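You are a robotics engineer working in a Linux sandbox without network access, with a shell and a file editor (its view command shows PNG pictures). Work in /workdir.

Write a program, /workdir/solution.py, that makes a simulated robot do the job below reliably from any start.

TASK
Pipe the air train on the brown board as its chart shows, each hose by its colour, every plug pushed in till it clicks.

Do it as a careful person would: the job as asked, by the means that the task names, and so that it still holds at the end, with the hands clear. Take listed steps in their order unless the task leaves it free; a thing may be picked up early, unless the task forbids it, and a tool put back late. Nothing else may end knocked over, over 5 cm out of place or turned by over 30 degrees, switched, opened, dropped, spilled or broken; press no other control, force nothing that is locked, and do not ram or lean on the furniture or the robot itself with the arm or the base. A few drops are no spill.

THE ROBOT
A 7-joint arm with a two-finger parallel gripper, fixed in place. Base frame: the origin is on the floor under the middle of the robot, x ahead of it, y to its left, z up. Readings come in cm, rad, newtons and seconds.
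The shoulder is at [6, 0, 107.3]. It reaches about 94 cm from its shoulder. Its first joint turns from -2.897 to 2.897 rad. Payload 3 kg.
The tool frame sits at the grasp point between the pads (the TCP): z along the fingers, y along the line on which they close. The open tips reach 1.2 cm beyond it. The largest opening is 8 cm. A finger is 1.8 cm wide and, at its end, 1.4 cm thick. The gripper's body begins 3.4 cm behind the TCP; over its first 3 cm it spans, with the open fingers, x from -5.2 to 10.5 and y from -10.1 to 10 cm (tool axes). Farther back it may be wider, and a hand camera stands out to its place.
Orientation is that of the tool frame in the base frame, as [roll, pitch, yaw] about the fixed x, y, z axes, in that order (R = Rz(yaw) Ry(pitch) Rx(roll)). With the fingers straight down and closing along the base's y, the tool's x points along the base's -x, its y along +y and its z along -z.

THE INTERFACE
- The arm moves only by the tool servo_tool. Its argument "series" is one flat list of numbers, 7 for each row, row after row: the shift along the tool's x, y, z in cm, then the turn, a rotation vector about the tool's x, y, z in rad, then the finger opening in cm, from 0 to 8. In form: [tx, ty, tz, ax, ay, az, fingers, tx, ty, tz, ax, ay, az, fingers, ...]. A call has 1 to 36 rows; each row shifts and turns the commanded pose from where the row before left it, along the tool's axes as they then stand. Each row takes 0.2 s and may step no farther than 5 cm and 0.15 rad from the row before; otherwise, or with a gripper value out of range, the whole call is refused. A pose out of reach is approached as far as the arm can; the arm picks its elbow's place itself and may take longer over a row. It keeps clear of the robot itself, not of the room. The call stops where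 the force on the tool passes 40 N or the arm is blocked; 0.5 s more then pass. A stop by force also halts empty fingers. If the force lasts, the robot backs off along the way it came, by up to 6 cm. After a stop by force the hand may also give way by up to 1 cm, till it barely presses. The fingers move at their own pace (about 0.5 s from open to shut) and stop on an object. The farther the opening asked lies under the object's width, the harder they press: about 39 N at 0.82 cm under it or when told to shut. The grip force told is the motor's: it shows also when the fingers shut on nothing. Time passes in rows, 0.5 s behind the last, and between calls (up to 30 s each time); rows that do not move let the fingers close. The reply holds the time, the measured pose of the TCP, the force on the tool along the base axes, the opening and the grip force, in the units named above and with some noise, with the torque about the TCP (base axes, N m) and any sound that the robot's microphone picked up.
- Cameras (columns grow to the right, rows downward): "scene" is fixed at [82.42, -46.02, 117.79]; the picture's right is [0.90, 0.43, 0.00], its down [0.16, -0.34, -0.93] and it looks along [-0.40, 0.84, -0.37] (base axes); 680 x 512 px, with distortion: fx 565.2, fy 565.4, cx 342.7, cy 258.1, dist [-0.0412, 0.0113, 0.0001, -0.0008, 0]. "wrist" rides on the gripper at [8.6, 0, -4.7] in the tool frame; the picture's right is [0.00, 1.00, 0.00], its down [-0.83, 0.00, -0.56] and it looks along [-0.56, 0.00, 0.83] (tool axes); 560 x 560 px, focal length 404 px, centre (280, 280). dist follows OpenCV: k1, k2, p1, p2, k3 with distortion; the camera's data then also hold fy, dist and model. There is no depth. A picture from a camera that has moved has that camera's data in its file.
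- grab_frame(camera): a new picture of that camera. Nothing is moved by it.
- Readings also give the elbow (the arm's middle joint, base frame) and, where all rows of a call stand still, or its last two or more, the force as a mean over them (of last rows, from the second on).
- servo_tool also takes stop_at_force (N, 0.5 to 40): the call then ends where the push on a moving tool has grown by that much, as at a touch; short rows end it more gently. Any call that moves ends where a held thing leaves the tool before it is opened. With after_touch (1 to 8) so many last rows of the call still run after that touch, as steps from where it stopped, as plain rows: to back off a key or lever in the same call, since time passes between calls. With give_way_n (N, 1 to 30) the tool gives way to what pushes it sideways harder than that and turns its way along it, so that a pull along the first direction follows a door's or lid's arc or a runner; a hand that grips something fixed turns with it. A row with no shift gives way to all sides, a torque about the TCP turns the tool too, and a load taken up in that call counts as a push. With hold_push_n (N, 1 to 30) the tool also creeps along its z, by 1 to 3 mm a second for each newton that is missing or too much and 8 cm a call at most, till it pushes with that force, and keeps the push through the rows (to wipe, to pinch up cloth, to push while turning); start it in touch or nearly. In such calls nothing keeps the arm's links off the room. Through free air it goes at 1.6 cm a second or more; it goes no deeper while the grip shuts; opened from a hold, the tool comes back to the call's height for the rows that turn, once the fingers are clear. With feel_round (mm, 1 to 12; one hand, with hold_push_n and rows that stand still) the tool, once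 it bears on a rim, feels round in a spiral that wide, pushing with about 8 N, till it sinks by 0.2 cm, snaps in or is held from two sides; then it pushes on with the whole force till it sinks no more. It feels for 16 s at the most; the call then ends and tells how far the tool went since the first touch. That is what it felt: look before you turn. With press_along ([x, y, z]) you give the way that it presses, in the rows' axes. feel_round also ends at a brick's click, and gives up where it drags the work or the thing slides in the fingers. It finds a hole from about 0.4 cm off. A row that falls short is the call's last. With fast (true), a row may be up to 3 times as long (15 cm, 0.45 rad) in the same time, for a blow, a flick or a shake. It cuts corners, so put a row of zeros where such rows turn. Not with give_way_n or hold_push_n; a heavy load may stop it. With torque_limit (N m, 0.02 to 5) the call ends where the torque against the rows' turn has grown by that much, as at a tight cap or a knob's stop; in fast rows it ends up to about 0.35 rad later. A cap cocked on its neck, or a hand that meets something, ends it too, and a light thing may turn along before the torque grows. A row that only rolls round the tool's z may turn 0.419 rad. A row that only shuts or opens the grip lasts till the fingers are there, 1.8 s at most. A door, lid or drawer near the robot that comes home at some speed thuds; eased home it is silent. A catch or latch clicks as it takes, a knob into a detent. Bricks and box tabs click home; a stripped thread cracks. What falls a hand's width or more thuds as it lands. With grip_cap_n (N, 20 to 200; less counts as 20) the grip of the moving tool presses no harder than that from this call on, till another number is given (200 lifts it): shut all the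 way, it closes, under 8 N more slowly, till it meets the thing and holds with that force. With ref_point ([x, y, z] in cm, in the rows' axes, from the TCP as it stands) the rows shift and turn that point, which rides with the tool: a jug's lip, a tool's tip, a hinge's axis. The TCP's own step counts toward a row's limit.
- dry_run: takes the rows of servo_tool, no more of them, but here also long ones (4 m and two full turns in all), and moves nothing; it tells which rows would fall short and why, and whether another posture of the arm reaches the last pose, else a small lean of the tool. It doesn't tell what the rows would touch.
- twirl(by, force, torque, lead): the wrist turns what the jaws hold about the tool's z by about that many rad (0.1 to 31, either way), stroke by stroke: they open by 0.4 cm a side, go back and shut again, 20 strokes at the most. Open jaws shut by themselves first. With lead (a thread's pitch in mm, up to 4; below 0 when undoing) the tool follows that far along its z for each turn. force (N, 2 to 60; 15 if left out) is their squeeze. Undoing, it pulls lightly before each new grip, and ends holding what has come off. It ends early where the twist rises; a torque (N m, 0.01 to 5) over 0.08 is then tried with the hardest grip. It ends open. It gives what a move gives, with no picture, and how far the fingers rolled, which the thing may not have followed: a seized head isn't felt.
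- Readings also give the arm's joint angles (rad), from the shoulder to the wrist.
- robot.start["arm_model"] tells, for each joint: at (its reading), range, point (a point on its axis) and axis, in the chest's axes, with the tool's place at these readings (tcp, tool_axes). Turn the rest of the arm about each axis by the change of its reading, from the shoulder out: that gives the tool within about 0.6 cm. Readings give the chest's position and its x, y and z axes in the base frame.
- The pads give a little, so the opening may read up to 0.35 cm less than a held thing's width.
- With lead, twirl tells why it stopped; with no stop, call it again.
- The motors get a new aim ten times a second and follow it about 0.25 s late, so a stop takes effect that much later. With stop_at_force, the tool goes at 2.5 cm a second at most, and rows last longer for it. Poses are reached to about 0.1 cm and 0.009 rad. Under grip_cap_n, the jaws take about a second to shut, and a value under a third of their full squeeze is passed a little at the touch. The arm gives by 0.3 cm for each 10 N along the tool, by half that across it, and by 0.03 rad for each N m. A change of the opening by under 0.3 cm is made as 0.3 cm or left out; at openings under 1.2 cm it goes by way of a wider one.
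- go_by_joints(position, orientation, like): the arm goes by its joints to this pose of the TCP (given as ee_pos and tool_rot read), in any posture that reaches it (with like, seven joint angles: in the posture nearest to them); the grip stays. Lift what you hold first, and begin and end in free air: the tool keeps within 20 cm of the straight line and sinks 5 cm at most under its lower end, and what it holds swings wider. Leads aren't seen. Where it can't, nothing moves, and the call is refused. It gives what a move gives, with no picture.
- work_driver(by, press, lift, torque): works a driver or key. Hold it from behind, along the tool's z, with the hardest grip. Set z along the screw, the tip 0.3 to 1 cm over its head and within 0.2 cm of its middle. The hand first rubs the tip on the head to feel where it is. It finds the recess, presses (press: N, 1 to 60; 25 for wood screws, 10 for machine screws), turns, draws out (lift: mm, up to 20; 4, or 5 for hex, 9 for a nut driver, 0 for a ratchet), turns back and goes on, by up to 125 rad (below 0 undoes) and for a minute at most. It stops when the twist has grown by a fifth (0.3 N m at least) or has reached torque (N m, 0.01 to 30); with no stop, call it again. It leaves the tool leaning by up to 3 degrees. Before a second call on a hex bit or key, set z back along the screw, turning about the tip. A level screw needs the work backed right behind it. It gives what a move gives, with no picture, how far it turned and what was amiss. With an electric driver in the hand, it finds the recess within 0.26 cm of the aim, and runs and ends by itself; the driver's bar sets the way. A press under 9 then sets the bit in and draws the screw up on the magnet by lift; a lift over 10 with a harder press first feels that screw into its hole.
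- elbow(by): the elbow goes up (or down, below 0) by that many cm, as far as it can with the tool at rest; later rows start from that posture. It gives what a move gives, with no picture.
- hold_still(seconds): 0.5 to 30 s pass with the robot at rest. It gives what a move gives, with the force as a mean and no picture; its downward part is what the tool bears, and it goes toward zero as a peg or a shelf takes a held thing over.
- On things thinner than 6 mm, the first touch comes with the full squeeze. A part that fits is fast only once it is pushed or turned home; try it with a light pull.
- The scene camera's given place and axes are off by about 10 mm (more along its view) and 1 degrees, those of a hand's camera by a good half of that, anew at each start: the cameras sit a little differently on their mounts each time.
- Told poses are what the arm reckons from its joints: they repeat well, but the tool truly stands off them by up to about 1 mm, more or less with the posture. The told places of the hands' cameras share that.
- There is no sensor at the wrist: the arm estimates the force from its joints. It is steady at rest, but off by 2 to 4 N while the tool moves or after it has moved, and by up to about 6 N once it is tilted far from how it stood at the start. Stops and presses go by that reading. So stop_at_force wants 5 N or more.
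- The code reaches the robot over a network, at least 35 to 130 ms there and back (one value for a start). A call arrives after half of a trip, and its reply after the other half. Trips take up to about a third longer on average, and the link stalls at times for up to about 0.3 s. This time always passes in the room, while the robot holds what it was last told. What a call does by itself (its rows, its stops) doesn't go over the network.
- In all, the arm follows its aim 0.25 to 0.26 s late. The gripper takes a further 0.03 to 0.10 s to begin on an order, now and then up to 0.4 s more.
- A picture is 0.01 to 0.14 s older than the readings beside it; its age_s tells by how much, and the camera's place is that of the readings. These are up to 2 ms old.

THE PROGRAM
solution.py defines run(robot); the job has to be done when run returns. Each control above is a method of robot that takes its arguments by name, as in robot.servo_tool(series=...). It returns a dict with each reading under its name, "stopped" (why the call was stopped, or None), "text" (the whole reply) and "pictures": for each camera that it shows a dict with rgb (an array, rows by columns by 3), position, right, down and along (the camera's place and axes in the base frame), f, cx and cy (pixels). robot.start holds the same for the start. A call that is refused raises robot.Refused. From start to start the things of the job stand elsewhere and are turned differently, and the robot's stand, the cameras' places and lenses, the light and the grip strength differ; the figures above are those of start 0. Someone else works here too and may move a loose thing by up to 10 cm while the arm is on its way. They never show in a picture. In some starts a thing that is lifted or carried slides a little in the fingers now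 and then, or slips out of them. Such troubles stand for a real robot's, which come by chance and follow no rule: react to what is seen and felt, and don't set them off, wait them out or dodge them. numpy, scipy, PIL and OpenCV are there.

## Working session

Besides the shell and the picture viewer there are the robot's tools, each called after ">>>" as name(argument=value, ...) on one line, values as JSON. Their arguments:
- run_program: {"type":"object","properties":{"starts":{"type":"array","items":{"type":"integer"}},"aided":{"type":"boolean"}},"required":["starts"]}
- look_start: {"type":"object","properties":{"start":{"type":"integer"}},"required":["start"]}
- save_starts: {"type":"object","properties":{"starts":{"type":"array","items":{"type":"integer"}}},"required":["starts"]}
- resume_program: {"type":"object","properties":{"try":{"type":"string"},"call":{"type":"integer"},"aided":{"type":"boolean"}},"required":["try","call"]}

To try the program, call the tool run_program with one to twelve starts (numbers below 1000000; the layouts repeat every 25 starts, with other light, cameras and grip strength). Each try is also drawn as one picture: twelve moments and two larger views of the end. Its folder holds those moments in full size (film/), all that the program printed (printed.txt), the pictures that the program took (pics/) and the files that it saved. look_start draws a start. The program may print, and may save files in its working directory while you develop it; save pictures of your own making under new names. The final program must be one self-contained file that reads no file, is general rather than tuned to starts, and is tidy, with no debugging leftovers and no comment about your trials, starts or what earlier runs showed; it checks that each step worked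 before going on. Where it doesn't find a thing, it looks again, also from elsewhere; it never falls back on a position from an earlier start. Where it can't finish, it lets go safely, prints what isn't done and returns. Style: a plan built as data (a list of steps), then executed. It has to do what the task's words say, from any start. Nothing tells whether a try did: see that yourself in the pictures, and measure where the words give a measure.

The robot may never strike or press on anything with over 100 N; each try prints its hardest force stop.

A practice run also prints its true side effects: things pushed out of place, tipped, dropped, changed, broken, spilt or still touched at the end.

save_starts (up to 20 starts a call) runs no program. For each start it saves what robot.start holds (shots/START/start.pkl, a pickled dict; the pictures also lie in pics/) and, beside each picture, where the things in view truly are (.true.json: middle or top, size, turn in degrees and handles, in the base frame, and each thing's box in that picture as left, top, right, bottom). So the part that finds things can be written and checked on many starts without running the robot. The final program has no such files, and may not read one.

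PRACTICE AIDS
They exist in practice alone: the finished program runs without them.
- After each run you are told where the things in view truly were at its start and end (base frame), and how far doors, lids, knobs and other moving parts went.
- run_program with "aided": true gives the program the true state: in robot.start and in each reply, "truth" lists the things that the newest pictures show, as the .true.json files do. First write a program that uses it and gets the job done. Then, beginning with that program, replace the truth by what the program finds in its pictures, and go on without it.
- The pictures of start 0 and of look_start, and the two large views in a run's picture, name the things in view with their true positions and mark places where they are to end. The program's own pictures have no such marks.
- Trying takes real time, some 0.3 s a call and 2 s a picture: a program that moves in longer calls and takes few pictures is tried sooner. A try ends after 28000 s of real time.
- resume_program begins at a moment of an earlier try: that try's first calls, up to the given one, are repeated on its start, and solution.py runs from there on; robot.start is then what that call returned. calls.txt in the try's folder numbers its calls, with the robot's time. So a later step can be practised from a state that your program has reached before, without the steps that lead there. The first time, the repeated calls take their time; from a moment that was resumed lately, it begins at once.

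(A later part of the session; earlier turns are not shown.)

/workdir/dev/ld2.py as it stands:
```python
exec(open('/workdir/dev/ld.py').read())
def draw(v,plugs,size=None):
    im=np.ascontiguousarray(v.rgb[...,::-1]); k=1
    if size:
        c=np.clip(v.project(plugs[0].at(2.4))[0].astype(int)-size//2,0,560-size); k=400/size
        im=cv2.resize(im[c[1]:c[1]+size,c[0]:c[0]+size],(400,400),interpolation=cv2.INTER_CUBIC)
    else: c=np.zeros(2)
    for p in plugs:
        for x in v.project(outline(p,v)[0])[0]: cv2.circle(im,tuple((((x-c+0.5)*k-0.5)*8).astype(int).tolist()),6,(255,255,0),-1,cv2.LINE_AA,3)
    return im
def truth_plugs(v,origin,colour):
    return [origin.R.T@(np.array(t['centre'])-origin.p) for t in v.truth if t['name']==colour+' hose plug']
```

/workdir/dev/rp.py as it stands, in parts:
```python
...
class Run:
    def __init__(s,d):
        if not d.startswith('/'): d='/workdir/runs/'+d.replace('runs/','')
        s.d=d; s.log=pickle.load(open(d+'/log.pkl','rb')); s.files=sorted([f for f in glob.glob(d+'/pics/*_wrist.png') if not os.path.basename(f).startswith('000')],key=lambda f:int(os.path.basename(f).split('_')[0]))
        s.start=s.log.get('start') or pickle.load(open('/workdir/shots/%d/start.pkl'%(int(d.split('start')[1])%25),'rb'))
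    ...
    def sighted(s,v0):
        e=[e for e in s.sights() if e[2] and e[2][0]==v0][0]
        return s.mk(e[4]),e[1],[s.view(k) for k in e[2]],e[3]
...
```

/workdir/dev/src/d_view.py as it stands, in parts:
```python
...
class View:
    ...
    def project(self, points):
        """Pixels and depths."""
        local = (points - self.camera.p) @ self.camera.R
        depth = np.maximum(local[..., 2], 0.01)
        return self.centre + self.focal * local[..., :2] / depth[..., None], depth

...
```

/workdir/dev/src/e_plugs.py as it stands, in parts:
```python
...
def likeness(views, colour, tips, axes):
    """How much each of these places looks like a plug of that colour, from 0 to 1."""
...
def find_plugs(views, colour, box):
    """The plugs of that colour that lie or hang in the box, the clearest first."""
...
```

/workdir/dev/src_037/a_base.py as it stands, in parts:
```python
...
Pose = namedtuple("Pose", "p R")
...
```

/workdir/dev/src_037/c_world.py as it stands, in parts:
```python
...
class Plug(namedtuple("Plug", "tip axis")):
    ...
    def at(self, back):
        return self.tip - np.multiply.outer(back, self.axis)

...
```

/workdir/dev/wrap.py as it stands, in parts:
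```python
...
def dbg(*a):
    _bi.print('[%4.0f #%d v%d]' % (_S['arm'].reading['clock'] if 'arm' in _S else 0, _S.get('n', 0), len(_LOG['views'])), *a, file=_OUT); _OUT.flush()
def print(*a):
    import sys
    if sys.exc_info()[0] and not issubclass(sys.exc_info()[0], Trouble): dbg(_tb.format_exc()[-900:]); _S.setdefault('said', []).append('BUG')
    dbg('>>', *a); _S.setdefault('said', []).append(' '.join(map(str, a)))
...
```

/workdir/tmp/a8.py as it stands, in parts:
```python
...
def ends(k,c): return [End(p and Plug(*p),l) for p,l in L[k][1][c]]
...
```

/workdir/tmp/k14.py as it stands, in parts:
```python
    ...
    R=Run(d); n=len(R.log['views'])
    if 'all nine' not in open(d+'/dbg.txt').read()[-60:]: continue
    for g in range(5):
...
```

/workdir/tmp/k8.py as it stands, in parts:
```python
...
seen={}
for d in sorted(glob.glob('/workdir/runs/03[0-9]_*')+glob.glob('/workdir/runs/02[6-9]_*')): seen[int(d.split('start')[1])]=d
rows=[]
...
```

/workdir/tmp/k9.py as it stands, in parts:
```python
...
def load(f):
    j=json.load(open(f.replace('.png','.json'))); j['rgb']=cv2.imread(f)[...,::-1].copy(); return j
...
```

View /workdir/tmp/m.png

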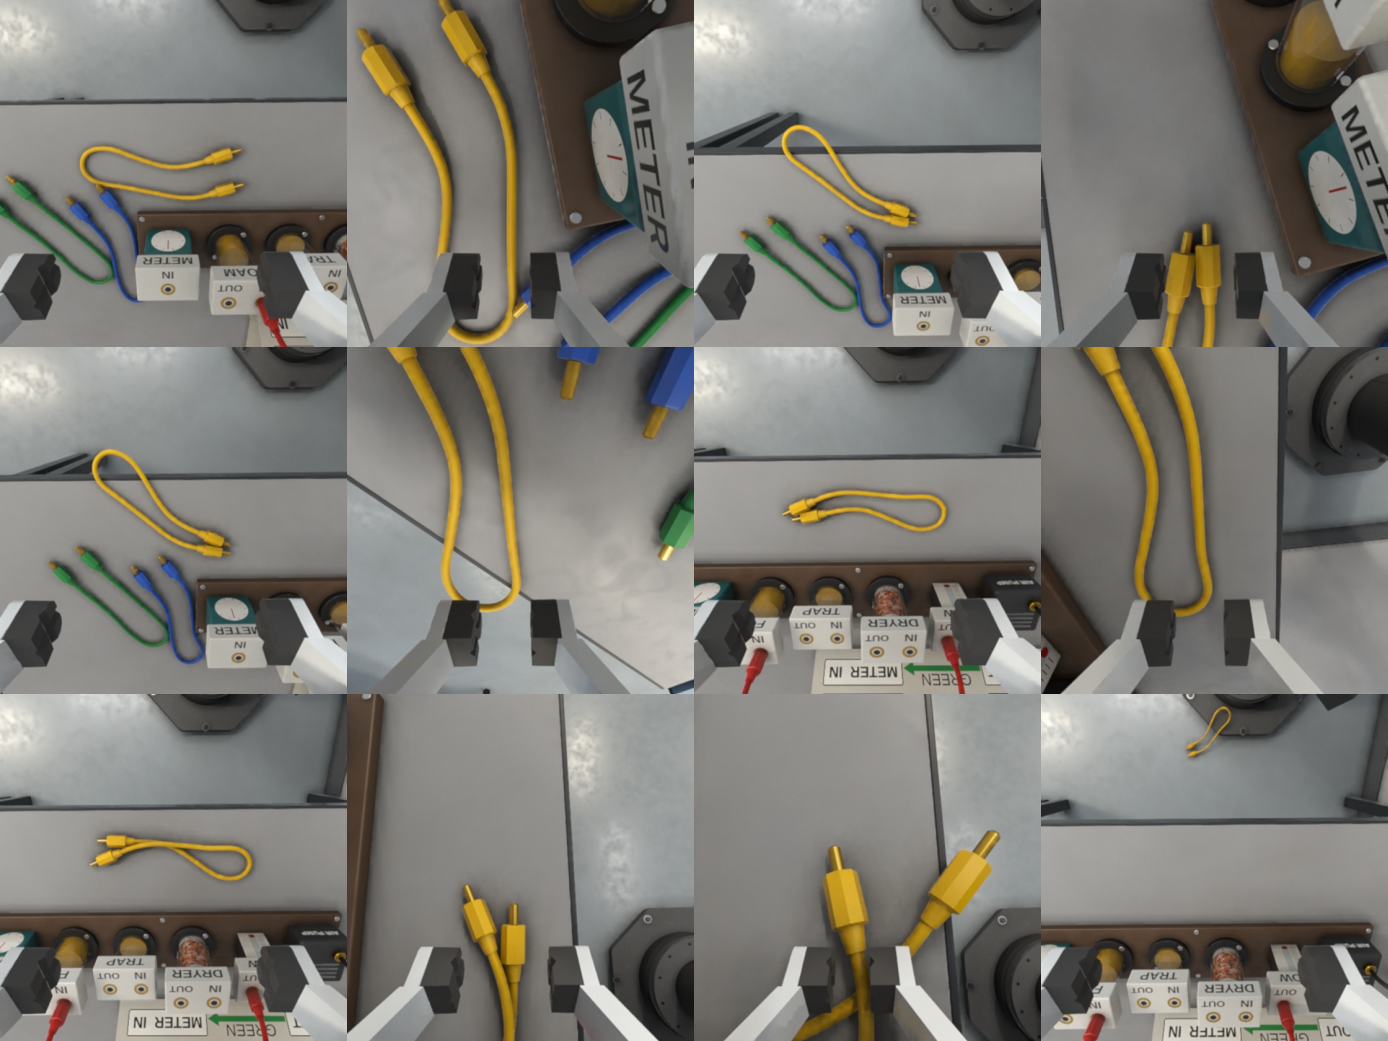

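```bash
cd /workdir; cat > tmp/k20.py <<'EOF'
exec(open('/workdir/dev/rp.py').read())
R=Run('039_start206')
ims=[]
for v0 in (35,39,43,47):
    j,c,views,box=R.sighted(v0)
    o=views[0].origin
    print(v0,'truth',[(o.R.T@(np.array(t['centre'])-o.p)).round(1).tolist() for t in views[0].truth if t['name']=='yellow hose plug'])
    bn=best_near; L=[]
    fp=fit_plug
    def fit_plug2(v,c,p):
        r=fp(v,c,p); print('    cand',p.at(2.4).round(1),p.axis.round(2),'%.2f'%likeness(v,c,*p)[0],'->',r.at(2.4).round(1),r.axis.round(2),'%.2f'%likeness(v,c,*r)[0]); return r
    fit_plug=fit_plug2
    P=find_plugs(views,c,box); fit_plug=fp
    for p in P: print('  plug',p.at(2.4).round(1),p.axis.round(2),likeness(views,c,*p))
    row=[]
    for v in views:
        ctr=v.project(j.ends[c][0].plug.at(4))[0].astype(int); im=cv2.resize(v.rgb[ctr[1]-55:ctr[1]+55,ctr[0]-75:ctr[0]+75][...,::-1],None,fx=3,fy=3,interpolation=cv2.INTER_CUBIC)
        for e,col in zip(j.ends[c],[(0,0,255),(255,0,0)]):
            for x in v.project(np.vstack([e.plug.at(np.array([0,1.4,3.75])),e.line]))[0]: cv2.circle(im,tuple(((x-ctr+[75,55]+0.5)*3).astype(int)),2,col,-1)
        row.append(im)
    ims.append(np.hstack(row))
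cv2.imwrite('/workdir/tmp/m.png',np.vstack(ims))
EOF
python tmp/k20.py
```

```text
35 truth [[38.5, -12.1, 0.6], [38.4, -10.3, 0.6]]
    cand [ 38.6 -10.3   0.6] [-0.98  0.15  0.1 ] 0.92 -> [ 38.6 -10.5   0.8] [-0.97  0.25 -0.06] 0.92
    cand [ 39.9 -12.8   0.9] [ 0.89 -0.43  0.16] 0.86 -> [ 39.8 -12.7   0.9] [ 0.87 -0.48  0.13] 0.83
    cand [ 38.8 -10.9   1.4] [-0.95  0.3  -0.1 ] 0.93 -> [ 38.6 -10.5   0.8] [-0.97  0.25 -0.06] 0.92
    cand [26.3  3.1  0.9] [-0.49  0.79 -0.37] 0.80 -> [26.5  3.4  0.9] [-0.45  0.87 -0.18] 0.51
    cand [27.6 -0.4  1.1] [ 0.84 -0.3   0.45] 0.83 -> [27.7  0.   0.8] [ 0.59 -0.63  0.5 ] 0.70
    cand [ 38.9 -11.4   2.1] [-0.92  0.36 -0.18] 0.90 -> [ 38.6 -10.5   0.8] [-0.97  0.25 -0.06] 0.92
    cand [ 39.9 -13.1   1.4] [ 0.63  0.16 -0.76] 0.84 -> [ 39.8 -12.6   0.7] [ 0.87 -0.19 -0.46] 0.79
  plug [ 38.6 -10.5   0.8] [-0.97  0.25 -0.06] [0.92]
  plug [ 39.8 -12.7   0.9] [ 0.87 -0.48  0.13] [0.83]
  plug [27.7  0.   0.8] [ 0.59 -0.63  0.5 ] [0.7]
39 truth [[38.4, -12.1, 0.6], [38.4, -10.3, 0.6]]
    cand [ 38.7 -10.4   1. ] [-0.96  0.26 -0.05] 0.94 -> [ 38.7 -10.4   1. ] [-0.97  0.25 -0.07] 0.94
    cand [ 38.8 -10.8   1.6] [-0.92  0.34 -0.22] 0.93 -> [ 38.7 -10.4   1. ] [-0.97  0.25 -0.07] 0.94
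    cand [ 38.9 -11.    2. ] [-0.89  0.37 -0.27] 0.93 -> [ 38.7 -10.4   0.9] [-0.97  0.25 -0.07] 0.94
    cand [ 39.8 -12.5   0.6] [ 0.74 -0.56  0.36] 0.86 -> [ 39.7 -12.6   1. ] [ 0.87 -0.47  0.13] 0.84
    cand [ 38.9 -12.6   1.6] [-0.92  0.34  0.18] 0.91 -> [ 38.6 -12.1   0.9] [-0.9   0.43 -0.07] 0.93
    cand [27.5 -0.5  1.3] [ 0.86 -0.28  0.43] 0.84 -> [27.7  0.2  0.8] [ 0.58 -0.61  0.54] 0.69
    cand [ 38.9 -10.8   1.6] [-0.94  0.32 -0.15] 0.94 -> [ 38.7 -10.4   1. ] [-0.97  0.25 -0.07] 0.94
  plug [ 38.7 -10.4   1. ] [-0.97  0.25 -0.07] [0.94]
  plug [ 38.6 -12.1   0.9] [-0.9   0.43 -0.07] [0.93]
  plug [27.7  0.2  0.8] [ 0.58 -0.61  0.54] [0.69]
43 truth [[21.0, -12.9, 0.6], [22.3, -14.2, 0.6]]
    cand [ 22.3 -14.    0.2] [0.91 0.35 0.24] 0.92 -> [ 22.5 -14.1   0.5] [0.92 0.39 0.03] 0.88
    cand [ 20.8 -13.1   1.1] [0.97 0.24 0.01] 0.88 -> [ 21.2 -12.9   0.6] [0.98 0.19 0.02] 0.86
    cand [19.4 -2.4  3. ] [ 0.61  0.46 -0.64] 0.83 -> [19.3 -2.5  3.2] [ 0.54  0.51 -0.67] 0.76
    cand [ 21.6 -14.7   1.4] [0.93 0.27 0.24] 0.85 -> [ 22.5 -14.1   0.5] [0.92 0.39 0.03] 0.88
    cand [19.3 -1.7  2. ] [-0.56 -0.61  0.56] 0.82 -> [19.5 -1.4  1.9] [-0.59 -0.64  0.5 ] 0.77
    cand [28.4 -1.8  2.4] [-0.59 -0.72  0.35] 0.80 -> [28.2 -1.8  2.4] [-0.55 -0.69  0.47] 0.69
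    cand [ 22.1 -13.2   0.3] [ 1.   -0.01 -0.03] 0.83 -> [ 22.5 -13.1   0.3] [ 0.92  0.1  -0.38] 0.78
  plug [ 22.5 -14.1   0.5] [0.92 0.39 0.03] [0.88]
  plug [ 21.2 -12.9   0.6] [0.98 0.19 0.02] [0.86]
  plug [19.5 -1.4  1.9] [-0.59 -0.64  0.5 ] [0.77]
  plug [19.3 -2.5  3.2] [ 0.54  0.51 -0.67] [0.76]
  plug [28.2 -1.8  2.4] [-0.55 -0.69  0.47] [0.69]
47 truth [[20.4, -16.4, 0.6], [22.0, -14.0, 0.8]]
    cand [ 20.3 -16.1   0.7] [ 0.98 -0.1   0.15] 0.89 -> [ 20.6 -16.3   0.8] [ 1.   -0.01 -0.01] 0.85
    cand [ 19.2 -16.1   1.2] [ 0.98 -0.03  0.19] 0.87 -> [ 19.2 -15.9   0.9] [ 0.99 -0.01  0.16] 0.85
    cand [19.6 -1.9  2.6] [ 0.6   0.51 -0.62] 0.82 -> [19.4 -2.4  3.5] [ 0.58  0.53 -0.62] 0.77
    cand [19.  -1.4  1.9] [-0.55 -0.6   0.58] 0.82 -> [19.6 -1.3  2.2] [-0.71 -0.54  0.45] 0.74
    cand [28.3 -1.7  2.4] [-0.77 -0.58  0.29] 0.80 -> [28.2 -1.6  2.4] [-0.57 -0.7   0.42] 0.72
    cand [26.6 -1.2  2.6] [-0.11 -0.93  0.36] 0.80 -> [26.5 -1.4  2.9] [-0.12 -0.86  0.49] 0.74
    cand [26.4 -3.4  4.5] [ 0.14  0.43 -0.89] 0.81 -> [26.4 -3.3  4.7] [ 0.23  0.34 -0.91] 0.69
  plug [ 19.2 -15.9   0.9] [ 0.99 -0.01  0.16] [0.85]
  plug [ 20.6 -16.3   0.8] [ 1.   -0.01 -0.01] [0.85]
  plug [19.4 -2.4  3.5] [ 0.58  0.53 -0.62] [0.77]
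  plug [26.5 -1.4  2.9] [-0.12 -0.86  0.49] [0.74]
  plug [19.6 -1.3  2.2] [-0.71 -0.54  0.45] [0.74]
  plug [28.2 -1.6  2.4] [-0.57 -0.7   0.42] [0.72]
  plug [26.4 -3.3  4.7] [ 0.23  0.34 -0.91] [0.69]
```

View /workdir/tmp/m.png

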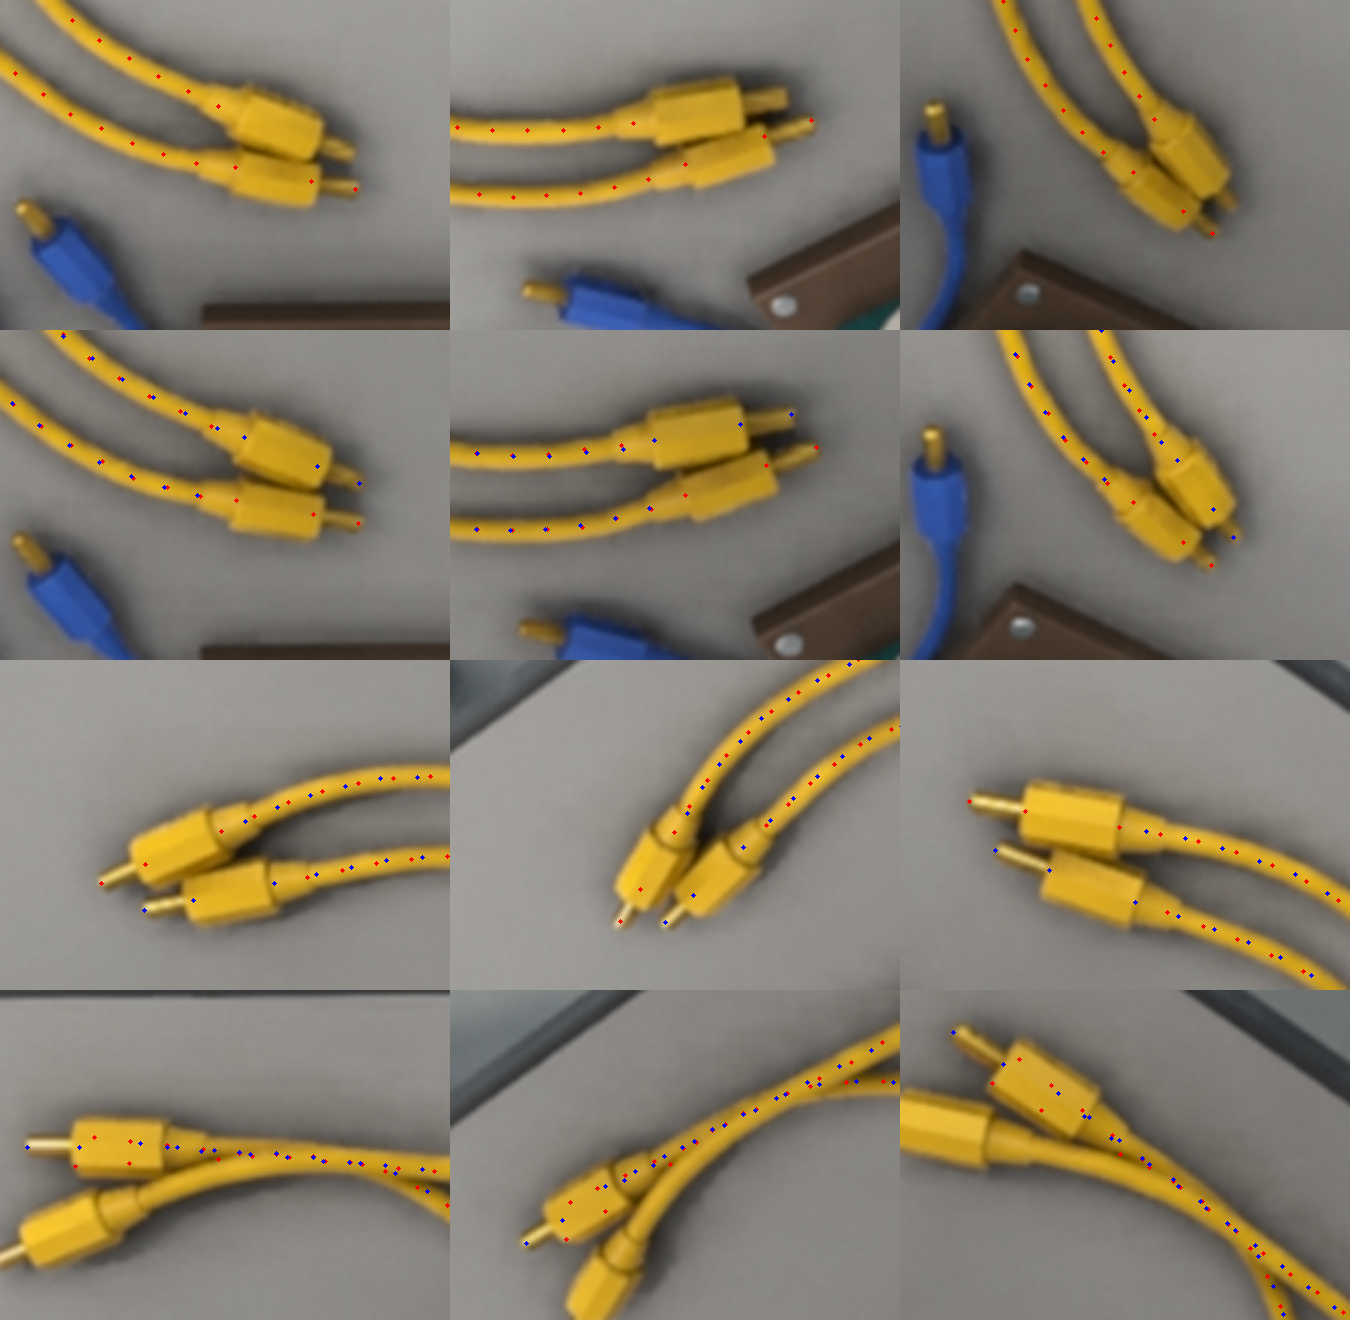

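```bash
cd /workdir; cat > tmp/k21.py <<'EOF'
exec(open('/workdir/dev/rp.py').read())
import re
for d in sorted(glob.glob('/workdir/runs/02[78]_*')+glob.glob('/workdir/runs/03[0-9]_*')):
    if not os.path.exists(d+'/log.pkl'): continue
    log=pickle.load(open(d+'/log.pkl','rb')); txt=open(d+'/dbg.txt').read().split('\n')
    for e in log['events']:
        if e[0]!='located' or not e[2]: continue
        x=log['views'][e[2][0]]; o=Pose(*x['origin'])
        T=[o.R.T@(np.array(t['centre'])-o.p) for t in x['truth'] or [] if t['name']==e[1]+' hose plug']
        if len(T)==2 and max(t[2] for t in T)<2.5 and min(t[2] for t in T)>0 and np.linalg.norm(T[0]-T[1])<3.3:
            i=[k for k,l in enumerate(txt) if 'located %s %s'%(e[1],e[2]) in l]
            nxt=[re.sub(' +',' ',l.split('] ',1)[1])[:95] for l in txt[i[0]+1:i[0]+4] if 'refused' not in l and 'located' not in l][:2] if i else ''
            print(os.path.basename(d)[:3],d.split('start')[1],e[1][:3],e[2][0],T[0].round(0)[:2],'%.1f'%np.linalg.norm(T[0]-T[1]),nxt[0] if nxt else '', '|', [x[:50] for x in nxt[1:] if '>>' in x or '!' in x])
EOF
python tmp/k21.py; cat tmp/s6.py
```

```text
028 29 red 22 [  6. -15.] 2.2  MOVE arc 19 [-13.27 -9.34 0.32] z [ 0. 0. -1.] by [ 4.27 -5.69 0.78] turn 15 top 30 4s | []
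028 29 gre 58 [ 65. -13.] 2.1  MOVE arc 8 [58.35 -5.65 0.32] z [-0.28 0.32 -0.91] by [ 2.54 1.51 -0. ] turn 12 top 6 3s | []
028 29 gre 62 [ 70. -10.] 2.2  MOVE arc 11 [58.58 -2.41 0.32] z [-0.35 0.24 -0.91] by [-52.58 -12.62 0.78] turn 125 top 30 5s | []
028 33 gre 45 [ 58. -13.] 2.3  MOVE arc 2 [56.51 -8.21 0.32] z [ 0. 0. -1.] by [3.9 0.41 0. ] turn 12 top 5 1s | []
028 33 blu 63 [ 35. -17.] 2.4  MOVE arc 2 [ 40.58 -13.14 0.32] z [ 0. 0. -1.] by [16.77 5.18 0. ] turn 84 top 5 1s | []
028 39 blu 68 [ 46. -11.] 2.7  MOVE arc 18 [63.65 -3.47 0.32] z [ 0. 0. -1.] by [ -4.65 -11.56 0.78] turn 153 top 30 5s | []
028 56 blu 75 [ 55. -12.] 2.7  MOVE arc 2 [ 49.8 -10.61 0.32] z [ 0. 0. -1.] by [-3. -0.36 0.78] turn -132 top 35 8s | []
028 56 blu 79 [43. -8.] 1.8  MOVE arc 2 [ 46.88 -11.93 0.32] z [ 0. 0. -1.] by [-1.57 -3.63 0. ] turn 12 top 5 1s | []
030 104 gre 45 [ 65. -13.] 2.1  MOVE arc -2 [ 65. -13.09 1.03] z [ 0.43 -0.26 -0.87] by [3.82 3.13 0. ] turn 12 top 6 6s | [' ! servo_tool [] stopped in row 6: the force on th']
030 104 gre 49 [ 65. -13.] 2.2  MOVE arc 7 [60.8 -4.91 1.53] z [-0.12 0.46 -0.88] by [-2.13 -0.02 -0. ] turn -18 top 6 5s | []
030 106 yel 35 [ 39. -12.] 1.7  MOVE arc -2 [ 39.07 -10.56 0.86] z [-0.36 0.1 -0.93] by [ 2.73 1.49 -0. ] turn -6 top 6 4s | [' ! servo_tool [] stopped in row 3: the force on th']
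030 106 yel 39 [ 39. -12.] 1.8  MOVE arc 7 [ 46.09 -17.44 0.32] z [ 0. 0. -1.] by [-0.14 -1.94 -0. ] turn 18 top 5 4s | []
030 106 blu 75 [ 55. -11.] 2.2  MOVE arc 2 [ 50.35 -10.41 0.32] z [ 0. 0. -1.] by [-3.55 1.41 0.78] turn -135 top 35 8s | []
030 106 blu 79 [43. -9.] 1.7  pick [42.69 -8.53 2.46] way [-0.14 0.04 -0.99] skew 0 slant 45 3.4 room 1.8 hose 0.32 DRYER OU | []
030 107 blu 67 [51. -4.] 3.1  MOVE arc 2 [53.53 -0.57 0.32] z [ 0. 0. -1.] by [-3.03 -8.71 -0. ] turn 6 top 5 3s | []
030 108 gre 45 [ 58. -12.] 2.3  MOVE arc 3 [56.2 -7.39 0.32] z [ 0. 0. -1.] by [ 3.73 0.33 -0. ] turn 12 top 5 2s | []
030 108 blu 63 [ 35. -16.] 3.0  MOVE arc 2 [ 40.56 -13.08 0.32] z [ 0. 0. -1.] by [17.56 6.04 -0. ] turn 84 top 5 4s | []
030 114 blu 80 [ 46. -12.] 2.9  MOVE arc -2 [ 46.81 -11.78 0.84] z [-0.11 -0.1 -0.99] by [ 5.48 -4.03 -0. ] turn 24 top 6 3s | [' ! servo_tool [] stopped in row 5: the force on th']
030 114 blu 84 [ 46. -12.] 3.0  pick [ 46.53 -12.03 0.95] way [-0.19 -0.03 -0.98] skew -16 slant 45 3.4 room 0.4 hose 0.17 FLO | []
032 21 blu 77 [ 49. -15.] 2.0  MOVE arc 4 [48.95 -8.64 0.32] z [ 0. 0. -1.] by [-15.15 -6.36 0.78] turn -86 top 35 5s | []
032 21 blu 81 [ 27. -15.] 2.1  pick [ 27.34 -14.73 1.13] way [ 0.08 -0.21 -0.97] skew 16 slant 49 3.4 room 0.7 hose 1.46 DRYE | []
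032 22 blu 63 [46. -2.] 2.5  MOVE arc -2 [45.67 -1.12 0.81] z [-0.21 0.73 -0.65] by [ 9.47 -11.36 0. ] turn 18 top 6 3s | [' ! servo_tool [] stopped in row 4: the force on th']
032 22 blu 67 [46. -2.] 2.5  MOVE arc -2 [45.65 -1.11 0.81] z [-0.21 0.73 -0.65] by [ 9.52 -11.32 0. ] turn 18 top 6 3s | [' ! servo_tool [] stopped in row 4: the force on th']
032 22 blu 71 [46. -2.] 2.5  MOVE arc -2 [45.65 -1.12 0.82] z [-0.21 0.74 -0.64] by [ 9.39 -11.43 0. ] turn 18 top 6 3s | [' ! servo_tool [] stopped in row 4: the force on th']
032 22 blu 75 [46. -2.] 2.5  MOVE arc -2 [45.64 -1.12 0.79] z [-0.21 0.73 -0.65] by [ -2.84 -13.85 0.31] turn -87 top 35 4s | []
032 22 blu 79 [46. -2.] 2.5  MOVE arc -2 [45.65 -1.11 0.8 ] z [-0.21 0.74 -0.64] by [ -2.85 -13.86 0.3 ] turn -87 top 35 4s | [' ! servo_tool [] stopped in row 4: the force on th']
032 22 blu 83 [46. -2.] 2.6  MOVE arc -2 [45.66 -1.11 0.79] z [-0.21 0.73 -0.65] by [ -2.85 -13.87 0.31] turn -87 top 35 4s | [' ! servo_tool [] stopped in row 4: the force on th']
032 22 blu 87 [46. -2.] 2.8  MOVE arc -2 [45.66 -1.1 0.84] z [-0.2 0.74 -0.64] by [ -2.86 -13.87 0.26] turn -86 top 35 4s | [' ! servo_tool [] stopped in row 4: the force on th']
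032 22 blu 107 [46. -2.] 3.0  MOVE arc -2 [45.66 -1.11 0.86] z [-0.2 0.73 -0.65] by [ -2.86 -13.87 0.24] turn -86 top 35 4s | []
032 22 blu 111 [46. -2.] 3.1  MOVE arc -2 [45.67 -1.12 0.83] z [-0.2 0.74 -0.65] by [ -2.87 -13.86 0.27] turn -86 top 35 4s | [' ! servo_tool [] stopped in row 4: the force on th']
032 24 blu 126 [ 46. -10.] 2.4  MOVE arc -2 [45.4 -9.55 1.36] z [ 0.02 -0.07 -1. ] by [ 5.8 -4.87 0. ] turn 12 top 6 3s | [' ! servo_tool [] stopped in row 5: the force on th']
032 24 blu 130 [ 45. -10.] 2.3  MOVE arc -2 [44.87 -9.57 0.99] z [ 0.07 -0.39 -0.92] by [ 8.54 -4.63 0. ] turn 18 top 6 4s | [' ! servo_tool [] stopped in row 4: the force on th']
032 24 blu 134 [ 45. -10.] 2.2  MOVE arc -2 [44.42 -9.46 1.01] z [-0. 0.02 -1. ] by [ 8.94 -4.86 0. ] turn 24 top 5 3s | [' ! servo_tool [] stopped in row 5: the force on th']
032 24 blu 138 [ 44. -10.] 2.2  MOVE arc -2 [44.13 -9.57 1.07] z [ 0.06 -0.38 -0.92] by [-1.34 0.59 0.03] turn -98 top 35 3s | [' ! servo_tool [] stopped in row 4: the force on th']
032 24 blu 142 [ 44. -10.] 2.2  MOVE arc -2 [42.13 -8.45 0.93] z [-0.04 -0.12 -0.99] by [ 0.63 -6.59 0.17] turn -71 top 35 4s | [' ! servo_tool [] stopped in row 5: the force on th']
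032 24 blu 146 [ 44. -10.] 2.2  MOVE arc -2 [42.09 -8.51 0.91] z [-0.04 -0.12 -0.99] by [ 0.67 -6.54 0.19] turn -71 top 35 3s | [' ! servo_tool [] stopped in row 4: the force on th']
032 24 blu 150 [ 44. -10.] 2.6  MOVE arc -2 [44.2 -9.48 0.95] z [-0. 0. -1.] by [-27. -5.52 0.15] turn 83 top 34 4s | [' ! servo_tool [] stopped in row 4: the force on th']
032 24 blu 197 [ 44. -10.] 2.8  MOVE arc -2 [44.36 -9.26 0.85] z [-0. 0.01 -1. ] by [-37.16 -5.73 0.25] turn 80 top 35 4s | [' ! servo_tool [] stopped in row 6: the force on th']
032 24 blu 201 [44. -9.] 3.0  MOVE arc -2 [41.65 -7.84 0.95] z [ 0.03 0.66 -0.75] by [ 1.1 -7.23 0.16] turn -65 top 35 4s | [' ! servo_tool [] stopped in row 5: the force on th']
032 24 blu 205 [44. -9.] 3.0  MOVE arc -2 [44.19 -9.05 0.83] z [-0.19 0.39 -0.9 ] by [-1.39 -5.94 0.27] turn -97 top 35 4s | [' ! servo_tool [] stopped in row 5: the force on th']
032 24 blu 262 [44. -9.] 3.1  MOVE arc 34 [43.86 -4.26 0.32] z [-0.02 0.42 -0.91] by [ 3.94 -4.74 0.78] turn -93 top 35 4s | []
032 24 blu 266 [ 43. -10.] 2.2  MOVE arc 2 [47.96 -9.43 0.32] z [-0.4 0.14 -0.91] by [-1.16 -5.57 0.78] turn 19 top 35 3s | []
032 24 blu 270 [ 42. -16.] 2.3  pick [ 41.73 -15.57 1.13] way [-0.01 0.21 -0.98] skew -24 slant 45 3.4 room 2.0 hose 1.04 FLOW | []
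035 22 blu 67 [46. -2.] 2.5  MOVE arc -4.1 [45.55 -3.12 0.77] z [-0.39 0.66 -0.65] by [ 10.03 -11.28 0. ] turn 18 top 6 4s | []
035 24 blu 59 [ 45. -10.] 2.3  MOVE arc -4.1 [ 45.75 -11.5 0.96] z [-0.01 0.03 -1. ] by [ 7.61 -4.6 0. ] turn 18 top 5 5s | []
035 46 blu 59 [ 49. -15.] 2.0  MOVE arc 4 [48.98 -8.63 0.32] z [ 0. 0. -1.] by [-15.18 -6.37 0.78] turn -86 top 35 5s | []
035 46 blu 63 [ 28. -15.] 1.9  pick [ 27.56 -15.19 2.56] way [-0.06 0. -1. ] skew 0 slant 45 3.4 room 2.0 hose 1.45 DRYER OUT | []
035 47 blu 59 [46. -1.] 2.5  MOVE arc -4.1 [45.51 -3.1 0.76] z [-0.38 0.67 -0.64] by [ 9.93 -11.39 0. ] turn 18 top 6 4s | []
035 49 blu 59 [ 45. -10.] 2.3  MOVE arc -4.1 [ 45.78 -11.48 0.89] z [-0.01 0.04 -1. ] by [ 7.55 -4.76 0. ] turn 18 top 5 4s | []
035 72 blu 59 [46. -2.] 2.5  MOVE arc -4.1 [45.54 -3.08 0.87] z [-0.39 0.64 -0.66] by [ 10. -11.32 0. ] turn 18 top 6 4s | []
037 206 yel 35 [ 40. -11.] 1.6  MOVE arc 9 [ 50.05 -14.18 0.32] z [ 0. 0. -1.] by [-38.85 -0.82 0.78] turn -142 top 35 8s | [">> pipe the yellow hose: the hand can't bring the "]
037 206 blu 103 [ 55. -12.] 1.7  MOVE arc 8 [47.26 -5.11 0.32] z [-0.17 0.39 -0.91] by [ 5.54 -3.89 0.78] turn -113 top 35 7s | []
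037 206 blu 107 [ 43. -12.] 1.7  MOVE arc 10 [54.67 -8.8 0.32] z [ 0. 0. -1.] by [ 0.13 -0.2 0.78] turn 4 top 35 5s | []
037 206 blu 111 [ 44. -12.] 2.3  MOVE arc 4 [ 49.18 -10.64 0.32] z [ 0. 0. -1.] by [-0.38 -4.36 0.78] turn -10 top 35 3s | ['>> pipe the blue hose: no plug of the blue hose ca']
037 206 blu 115 [ 43. -15.] 2.4  pick [ 42.85 -12.89 0.74] way [-0.04 -0.22 -0.97] skew 24 slant 59 3.4 room 0.8 hose 1.40 DRYE | []
037 214 blu 73 [ 46. -11.] 2.6  pick [ 46.13 -11.46 0.96] way [-0.18 -0. -0.98] skew -24 slant 45 3.4 room 0.6 hose 1.05 FLOW  | []
037 219 gre 45 [ 62. -14.] 2.7  MOVE arc 9 [52.89 -6.64 0.32] z [ 0. 0. -1.] by [-41.69 -8.36 0.78] turn 41 top 35 9s | []
037 219 gre 49 [ 23. -16.] 2.7  MOVE arc 2 [ 18.43 -15.56 0.32] z [ 0. 0. -1.] by [13.95 -1.51 -0. ] turn 0 top 5 6s | []
037 219 blu 77 [ 46. -10.] 2.2  MOVE arc 3 [50.09 -6.1 0.32] z [ 0. 0. -1.] by [-17.29 -8.9 0.78] turn -40 top 35 3s | []
037 219 blu 81 [ 28. -15.] 2.4  pick [ 27.54 -15.01 0.88] way [ 0.13 -0.21 -0.97] skew 16 slant 54 3.4 room 0.7 hose 0.65 DRYE | []
039 206 yel 35 [ 39. -12.] 1.8  MOVE arc -2.0999999999999996 [ 38.91 -10.56 0.85] z [-0.68 0.17 -0.72] by [ 2.74 1.51 -0. ] tu | [' ! servo_tool [] stopped in row 3: the force on th']
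039 206 yel 39 [ 38. -12.] 1.8  MOVE arc 10 [ 49.27 -16.15 0.32] z [ 0. 0. -1.] by [-39.07 1.15 0.78] turn -135 top 35 6s | []
039 206 yel 43 [ 21. -13.] 1.8  MOVE arc 10 [ 10.5 -15.71 0.32] z [ 0. 0. -1.] by [-0.3 0.71 0.78] turn 7 top 35 5s | []
039 206 yel 47 [ 20. -16.] 2.9  pick [ 20.58 -16.3 0.78] way [-0.01 0.1 -0.99] skew 0 slant 45 3.4 room 1.4 hose 0.91 TRAP IN  | [" ! servo_tool ['heard: thud'] stopped in row 1: th"]
039 206 blu 199 [ 55. -12.] 2.1  MOVE arc 3 [49.54 -9.65 0.32] z [ 0. 0. -1.] by [-1.74 0.65 0.78] turn -124 top 35 7s | []
039 206 blu 203 [43. -8.] 2.3  MOVE arc -3.3 [ 41.84 -10.49 0.31] z [ 0.3 0.37 -0.88] by [ 1.03 -6.01 -0. ] turn 18 top 6 3s | ['>> pipe the blue hose: the fingers closed to 0.00 ']
039 206 blu 207 [42. -6.] 2.2  MOVE arc 13 [55.84 -2.71 0.32] z [ 0. 0. -1.] by [ 1.96 -6.29 0.78] turn -22 top 35 4s | []
039 206 blu 211 [ 43. -11.] 3.3  pick [43.14 -7.56 0.81] way [ 0.06 -0.1 -0.99] skew 0 slant 45 2.4 room 1.2 hose 1.04 DRYER OU | []
039 219 gre 45 [ 62. -14.] 2.7  MOVE arc -3.3 [ 62.52 -14.82 0.91] z [ 0.4 -0.33 -0.85] by [-38.96 -0.23 0.19] turn 40 top 35  | []
039 219 gre 49 [ 23. -15.] 3.1  pick [ 22.89 -15.01 0.9 ] way [ 0.14 -0.1 -0.99] skew -16 slant 45 3.4 room 0.6 hose 0.14 METE | []
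039 219 blu 67 [ 46. -10.] 2.2  MOVE arc 4 [50.85 -5.45 0.32] z [ 0. 0. -1.] by [-17.05 -9.55 0.78] turn -40 top 35 5s | []
039 219 blu 71 [ 28. -14.] 2.2  pick [ 27.63 -14.43 1.37] way [ 0. -0.21 -0.98] skew 16 slant 45 3.4 room 0.8 hose 1.30 DRYER  | []
039 303 blu 49 [ 51. -16.] 2.8  MOVE arc 4 [48.81 -9.69 0.32] z [ 0. 0. -1.] by [ 9.16 4.5 -0. ] turn 42 top 5 5s | [' ! servo_tool [] stopped in row 20: the force on t']
039 304 gre 45 [ 65. -13.] 2.1  MOVE arc -4.1 [ 66.41 -14.56 1.2 ] z [ 0.08 -0.09 -0.99] by [ 4.08 3.53 -0. ] turn 12 top 6 4s | []
039 307 blu 63 [48. -6.] 3.1  pick [48.31 -5.83 0.75] way [-0.1 0.03 -0.99] skew 24 slant 35 3.4 room 1.5 hose 1.92 DRYER OU | []
exec(open('/workdir/dev/rp.py').read())
import sys,time,re
np.set_printoptions(precision=1,suppress=True,linewidth=200)
cases=[('032_start22',63),('029_start60',152),('032_start24',126),('032_start24',138),('030_start104',45),('030_start106',35),('030_start106',75),('030_start114',80),('030_start110',40),('030_start108',63)]
for run,v0 in cases[int(sys.argv[1])::2]:
    j,c,vs=Run(run).located(v0); t=time.time(); j.tried[c]=[]
    try: r=j.choose_move(c)
    except Trouble as e: print(run,v0,e); continue
    end=min(j.ends[c],key=lambda end:np.linalg.norm(end.balls[:,:3]-r[0].point,axis=1).min())
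    print(run[4:],v0,c,'want',r[0].wanted.plug.at(2.4)[:2],'arc %.1f'%r[0].arc,r[0].point[:2],'skew %.0f'%np.degrees(np.arcsin(r[0].axis@r[1].pose.R[:,1])),'clut %.2f'%r[1].clutter(end.without_stretch(balls_of(sum(j.ends.values(),[])),r[0].point)),'z',r[1].pose.R[:,2],'by',r[3][-1].p-r[1].pose.p,'turn %.0f'%np.degrees(Rot.from_matrix(r[3][-1].R@r[1].pose.R.T).as_rotvec()[2]),'top %.0f'%max(x.p[2] for x in r[3]),'%.0fs'%(time.time()-t))
```

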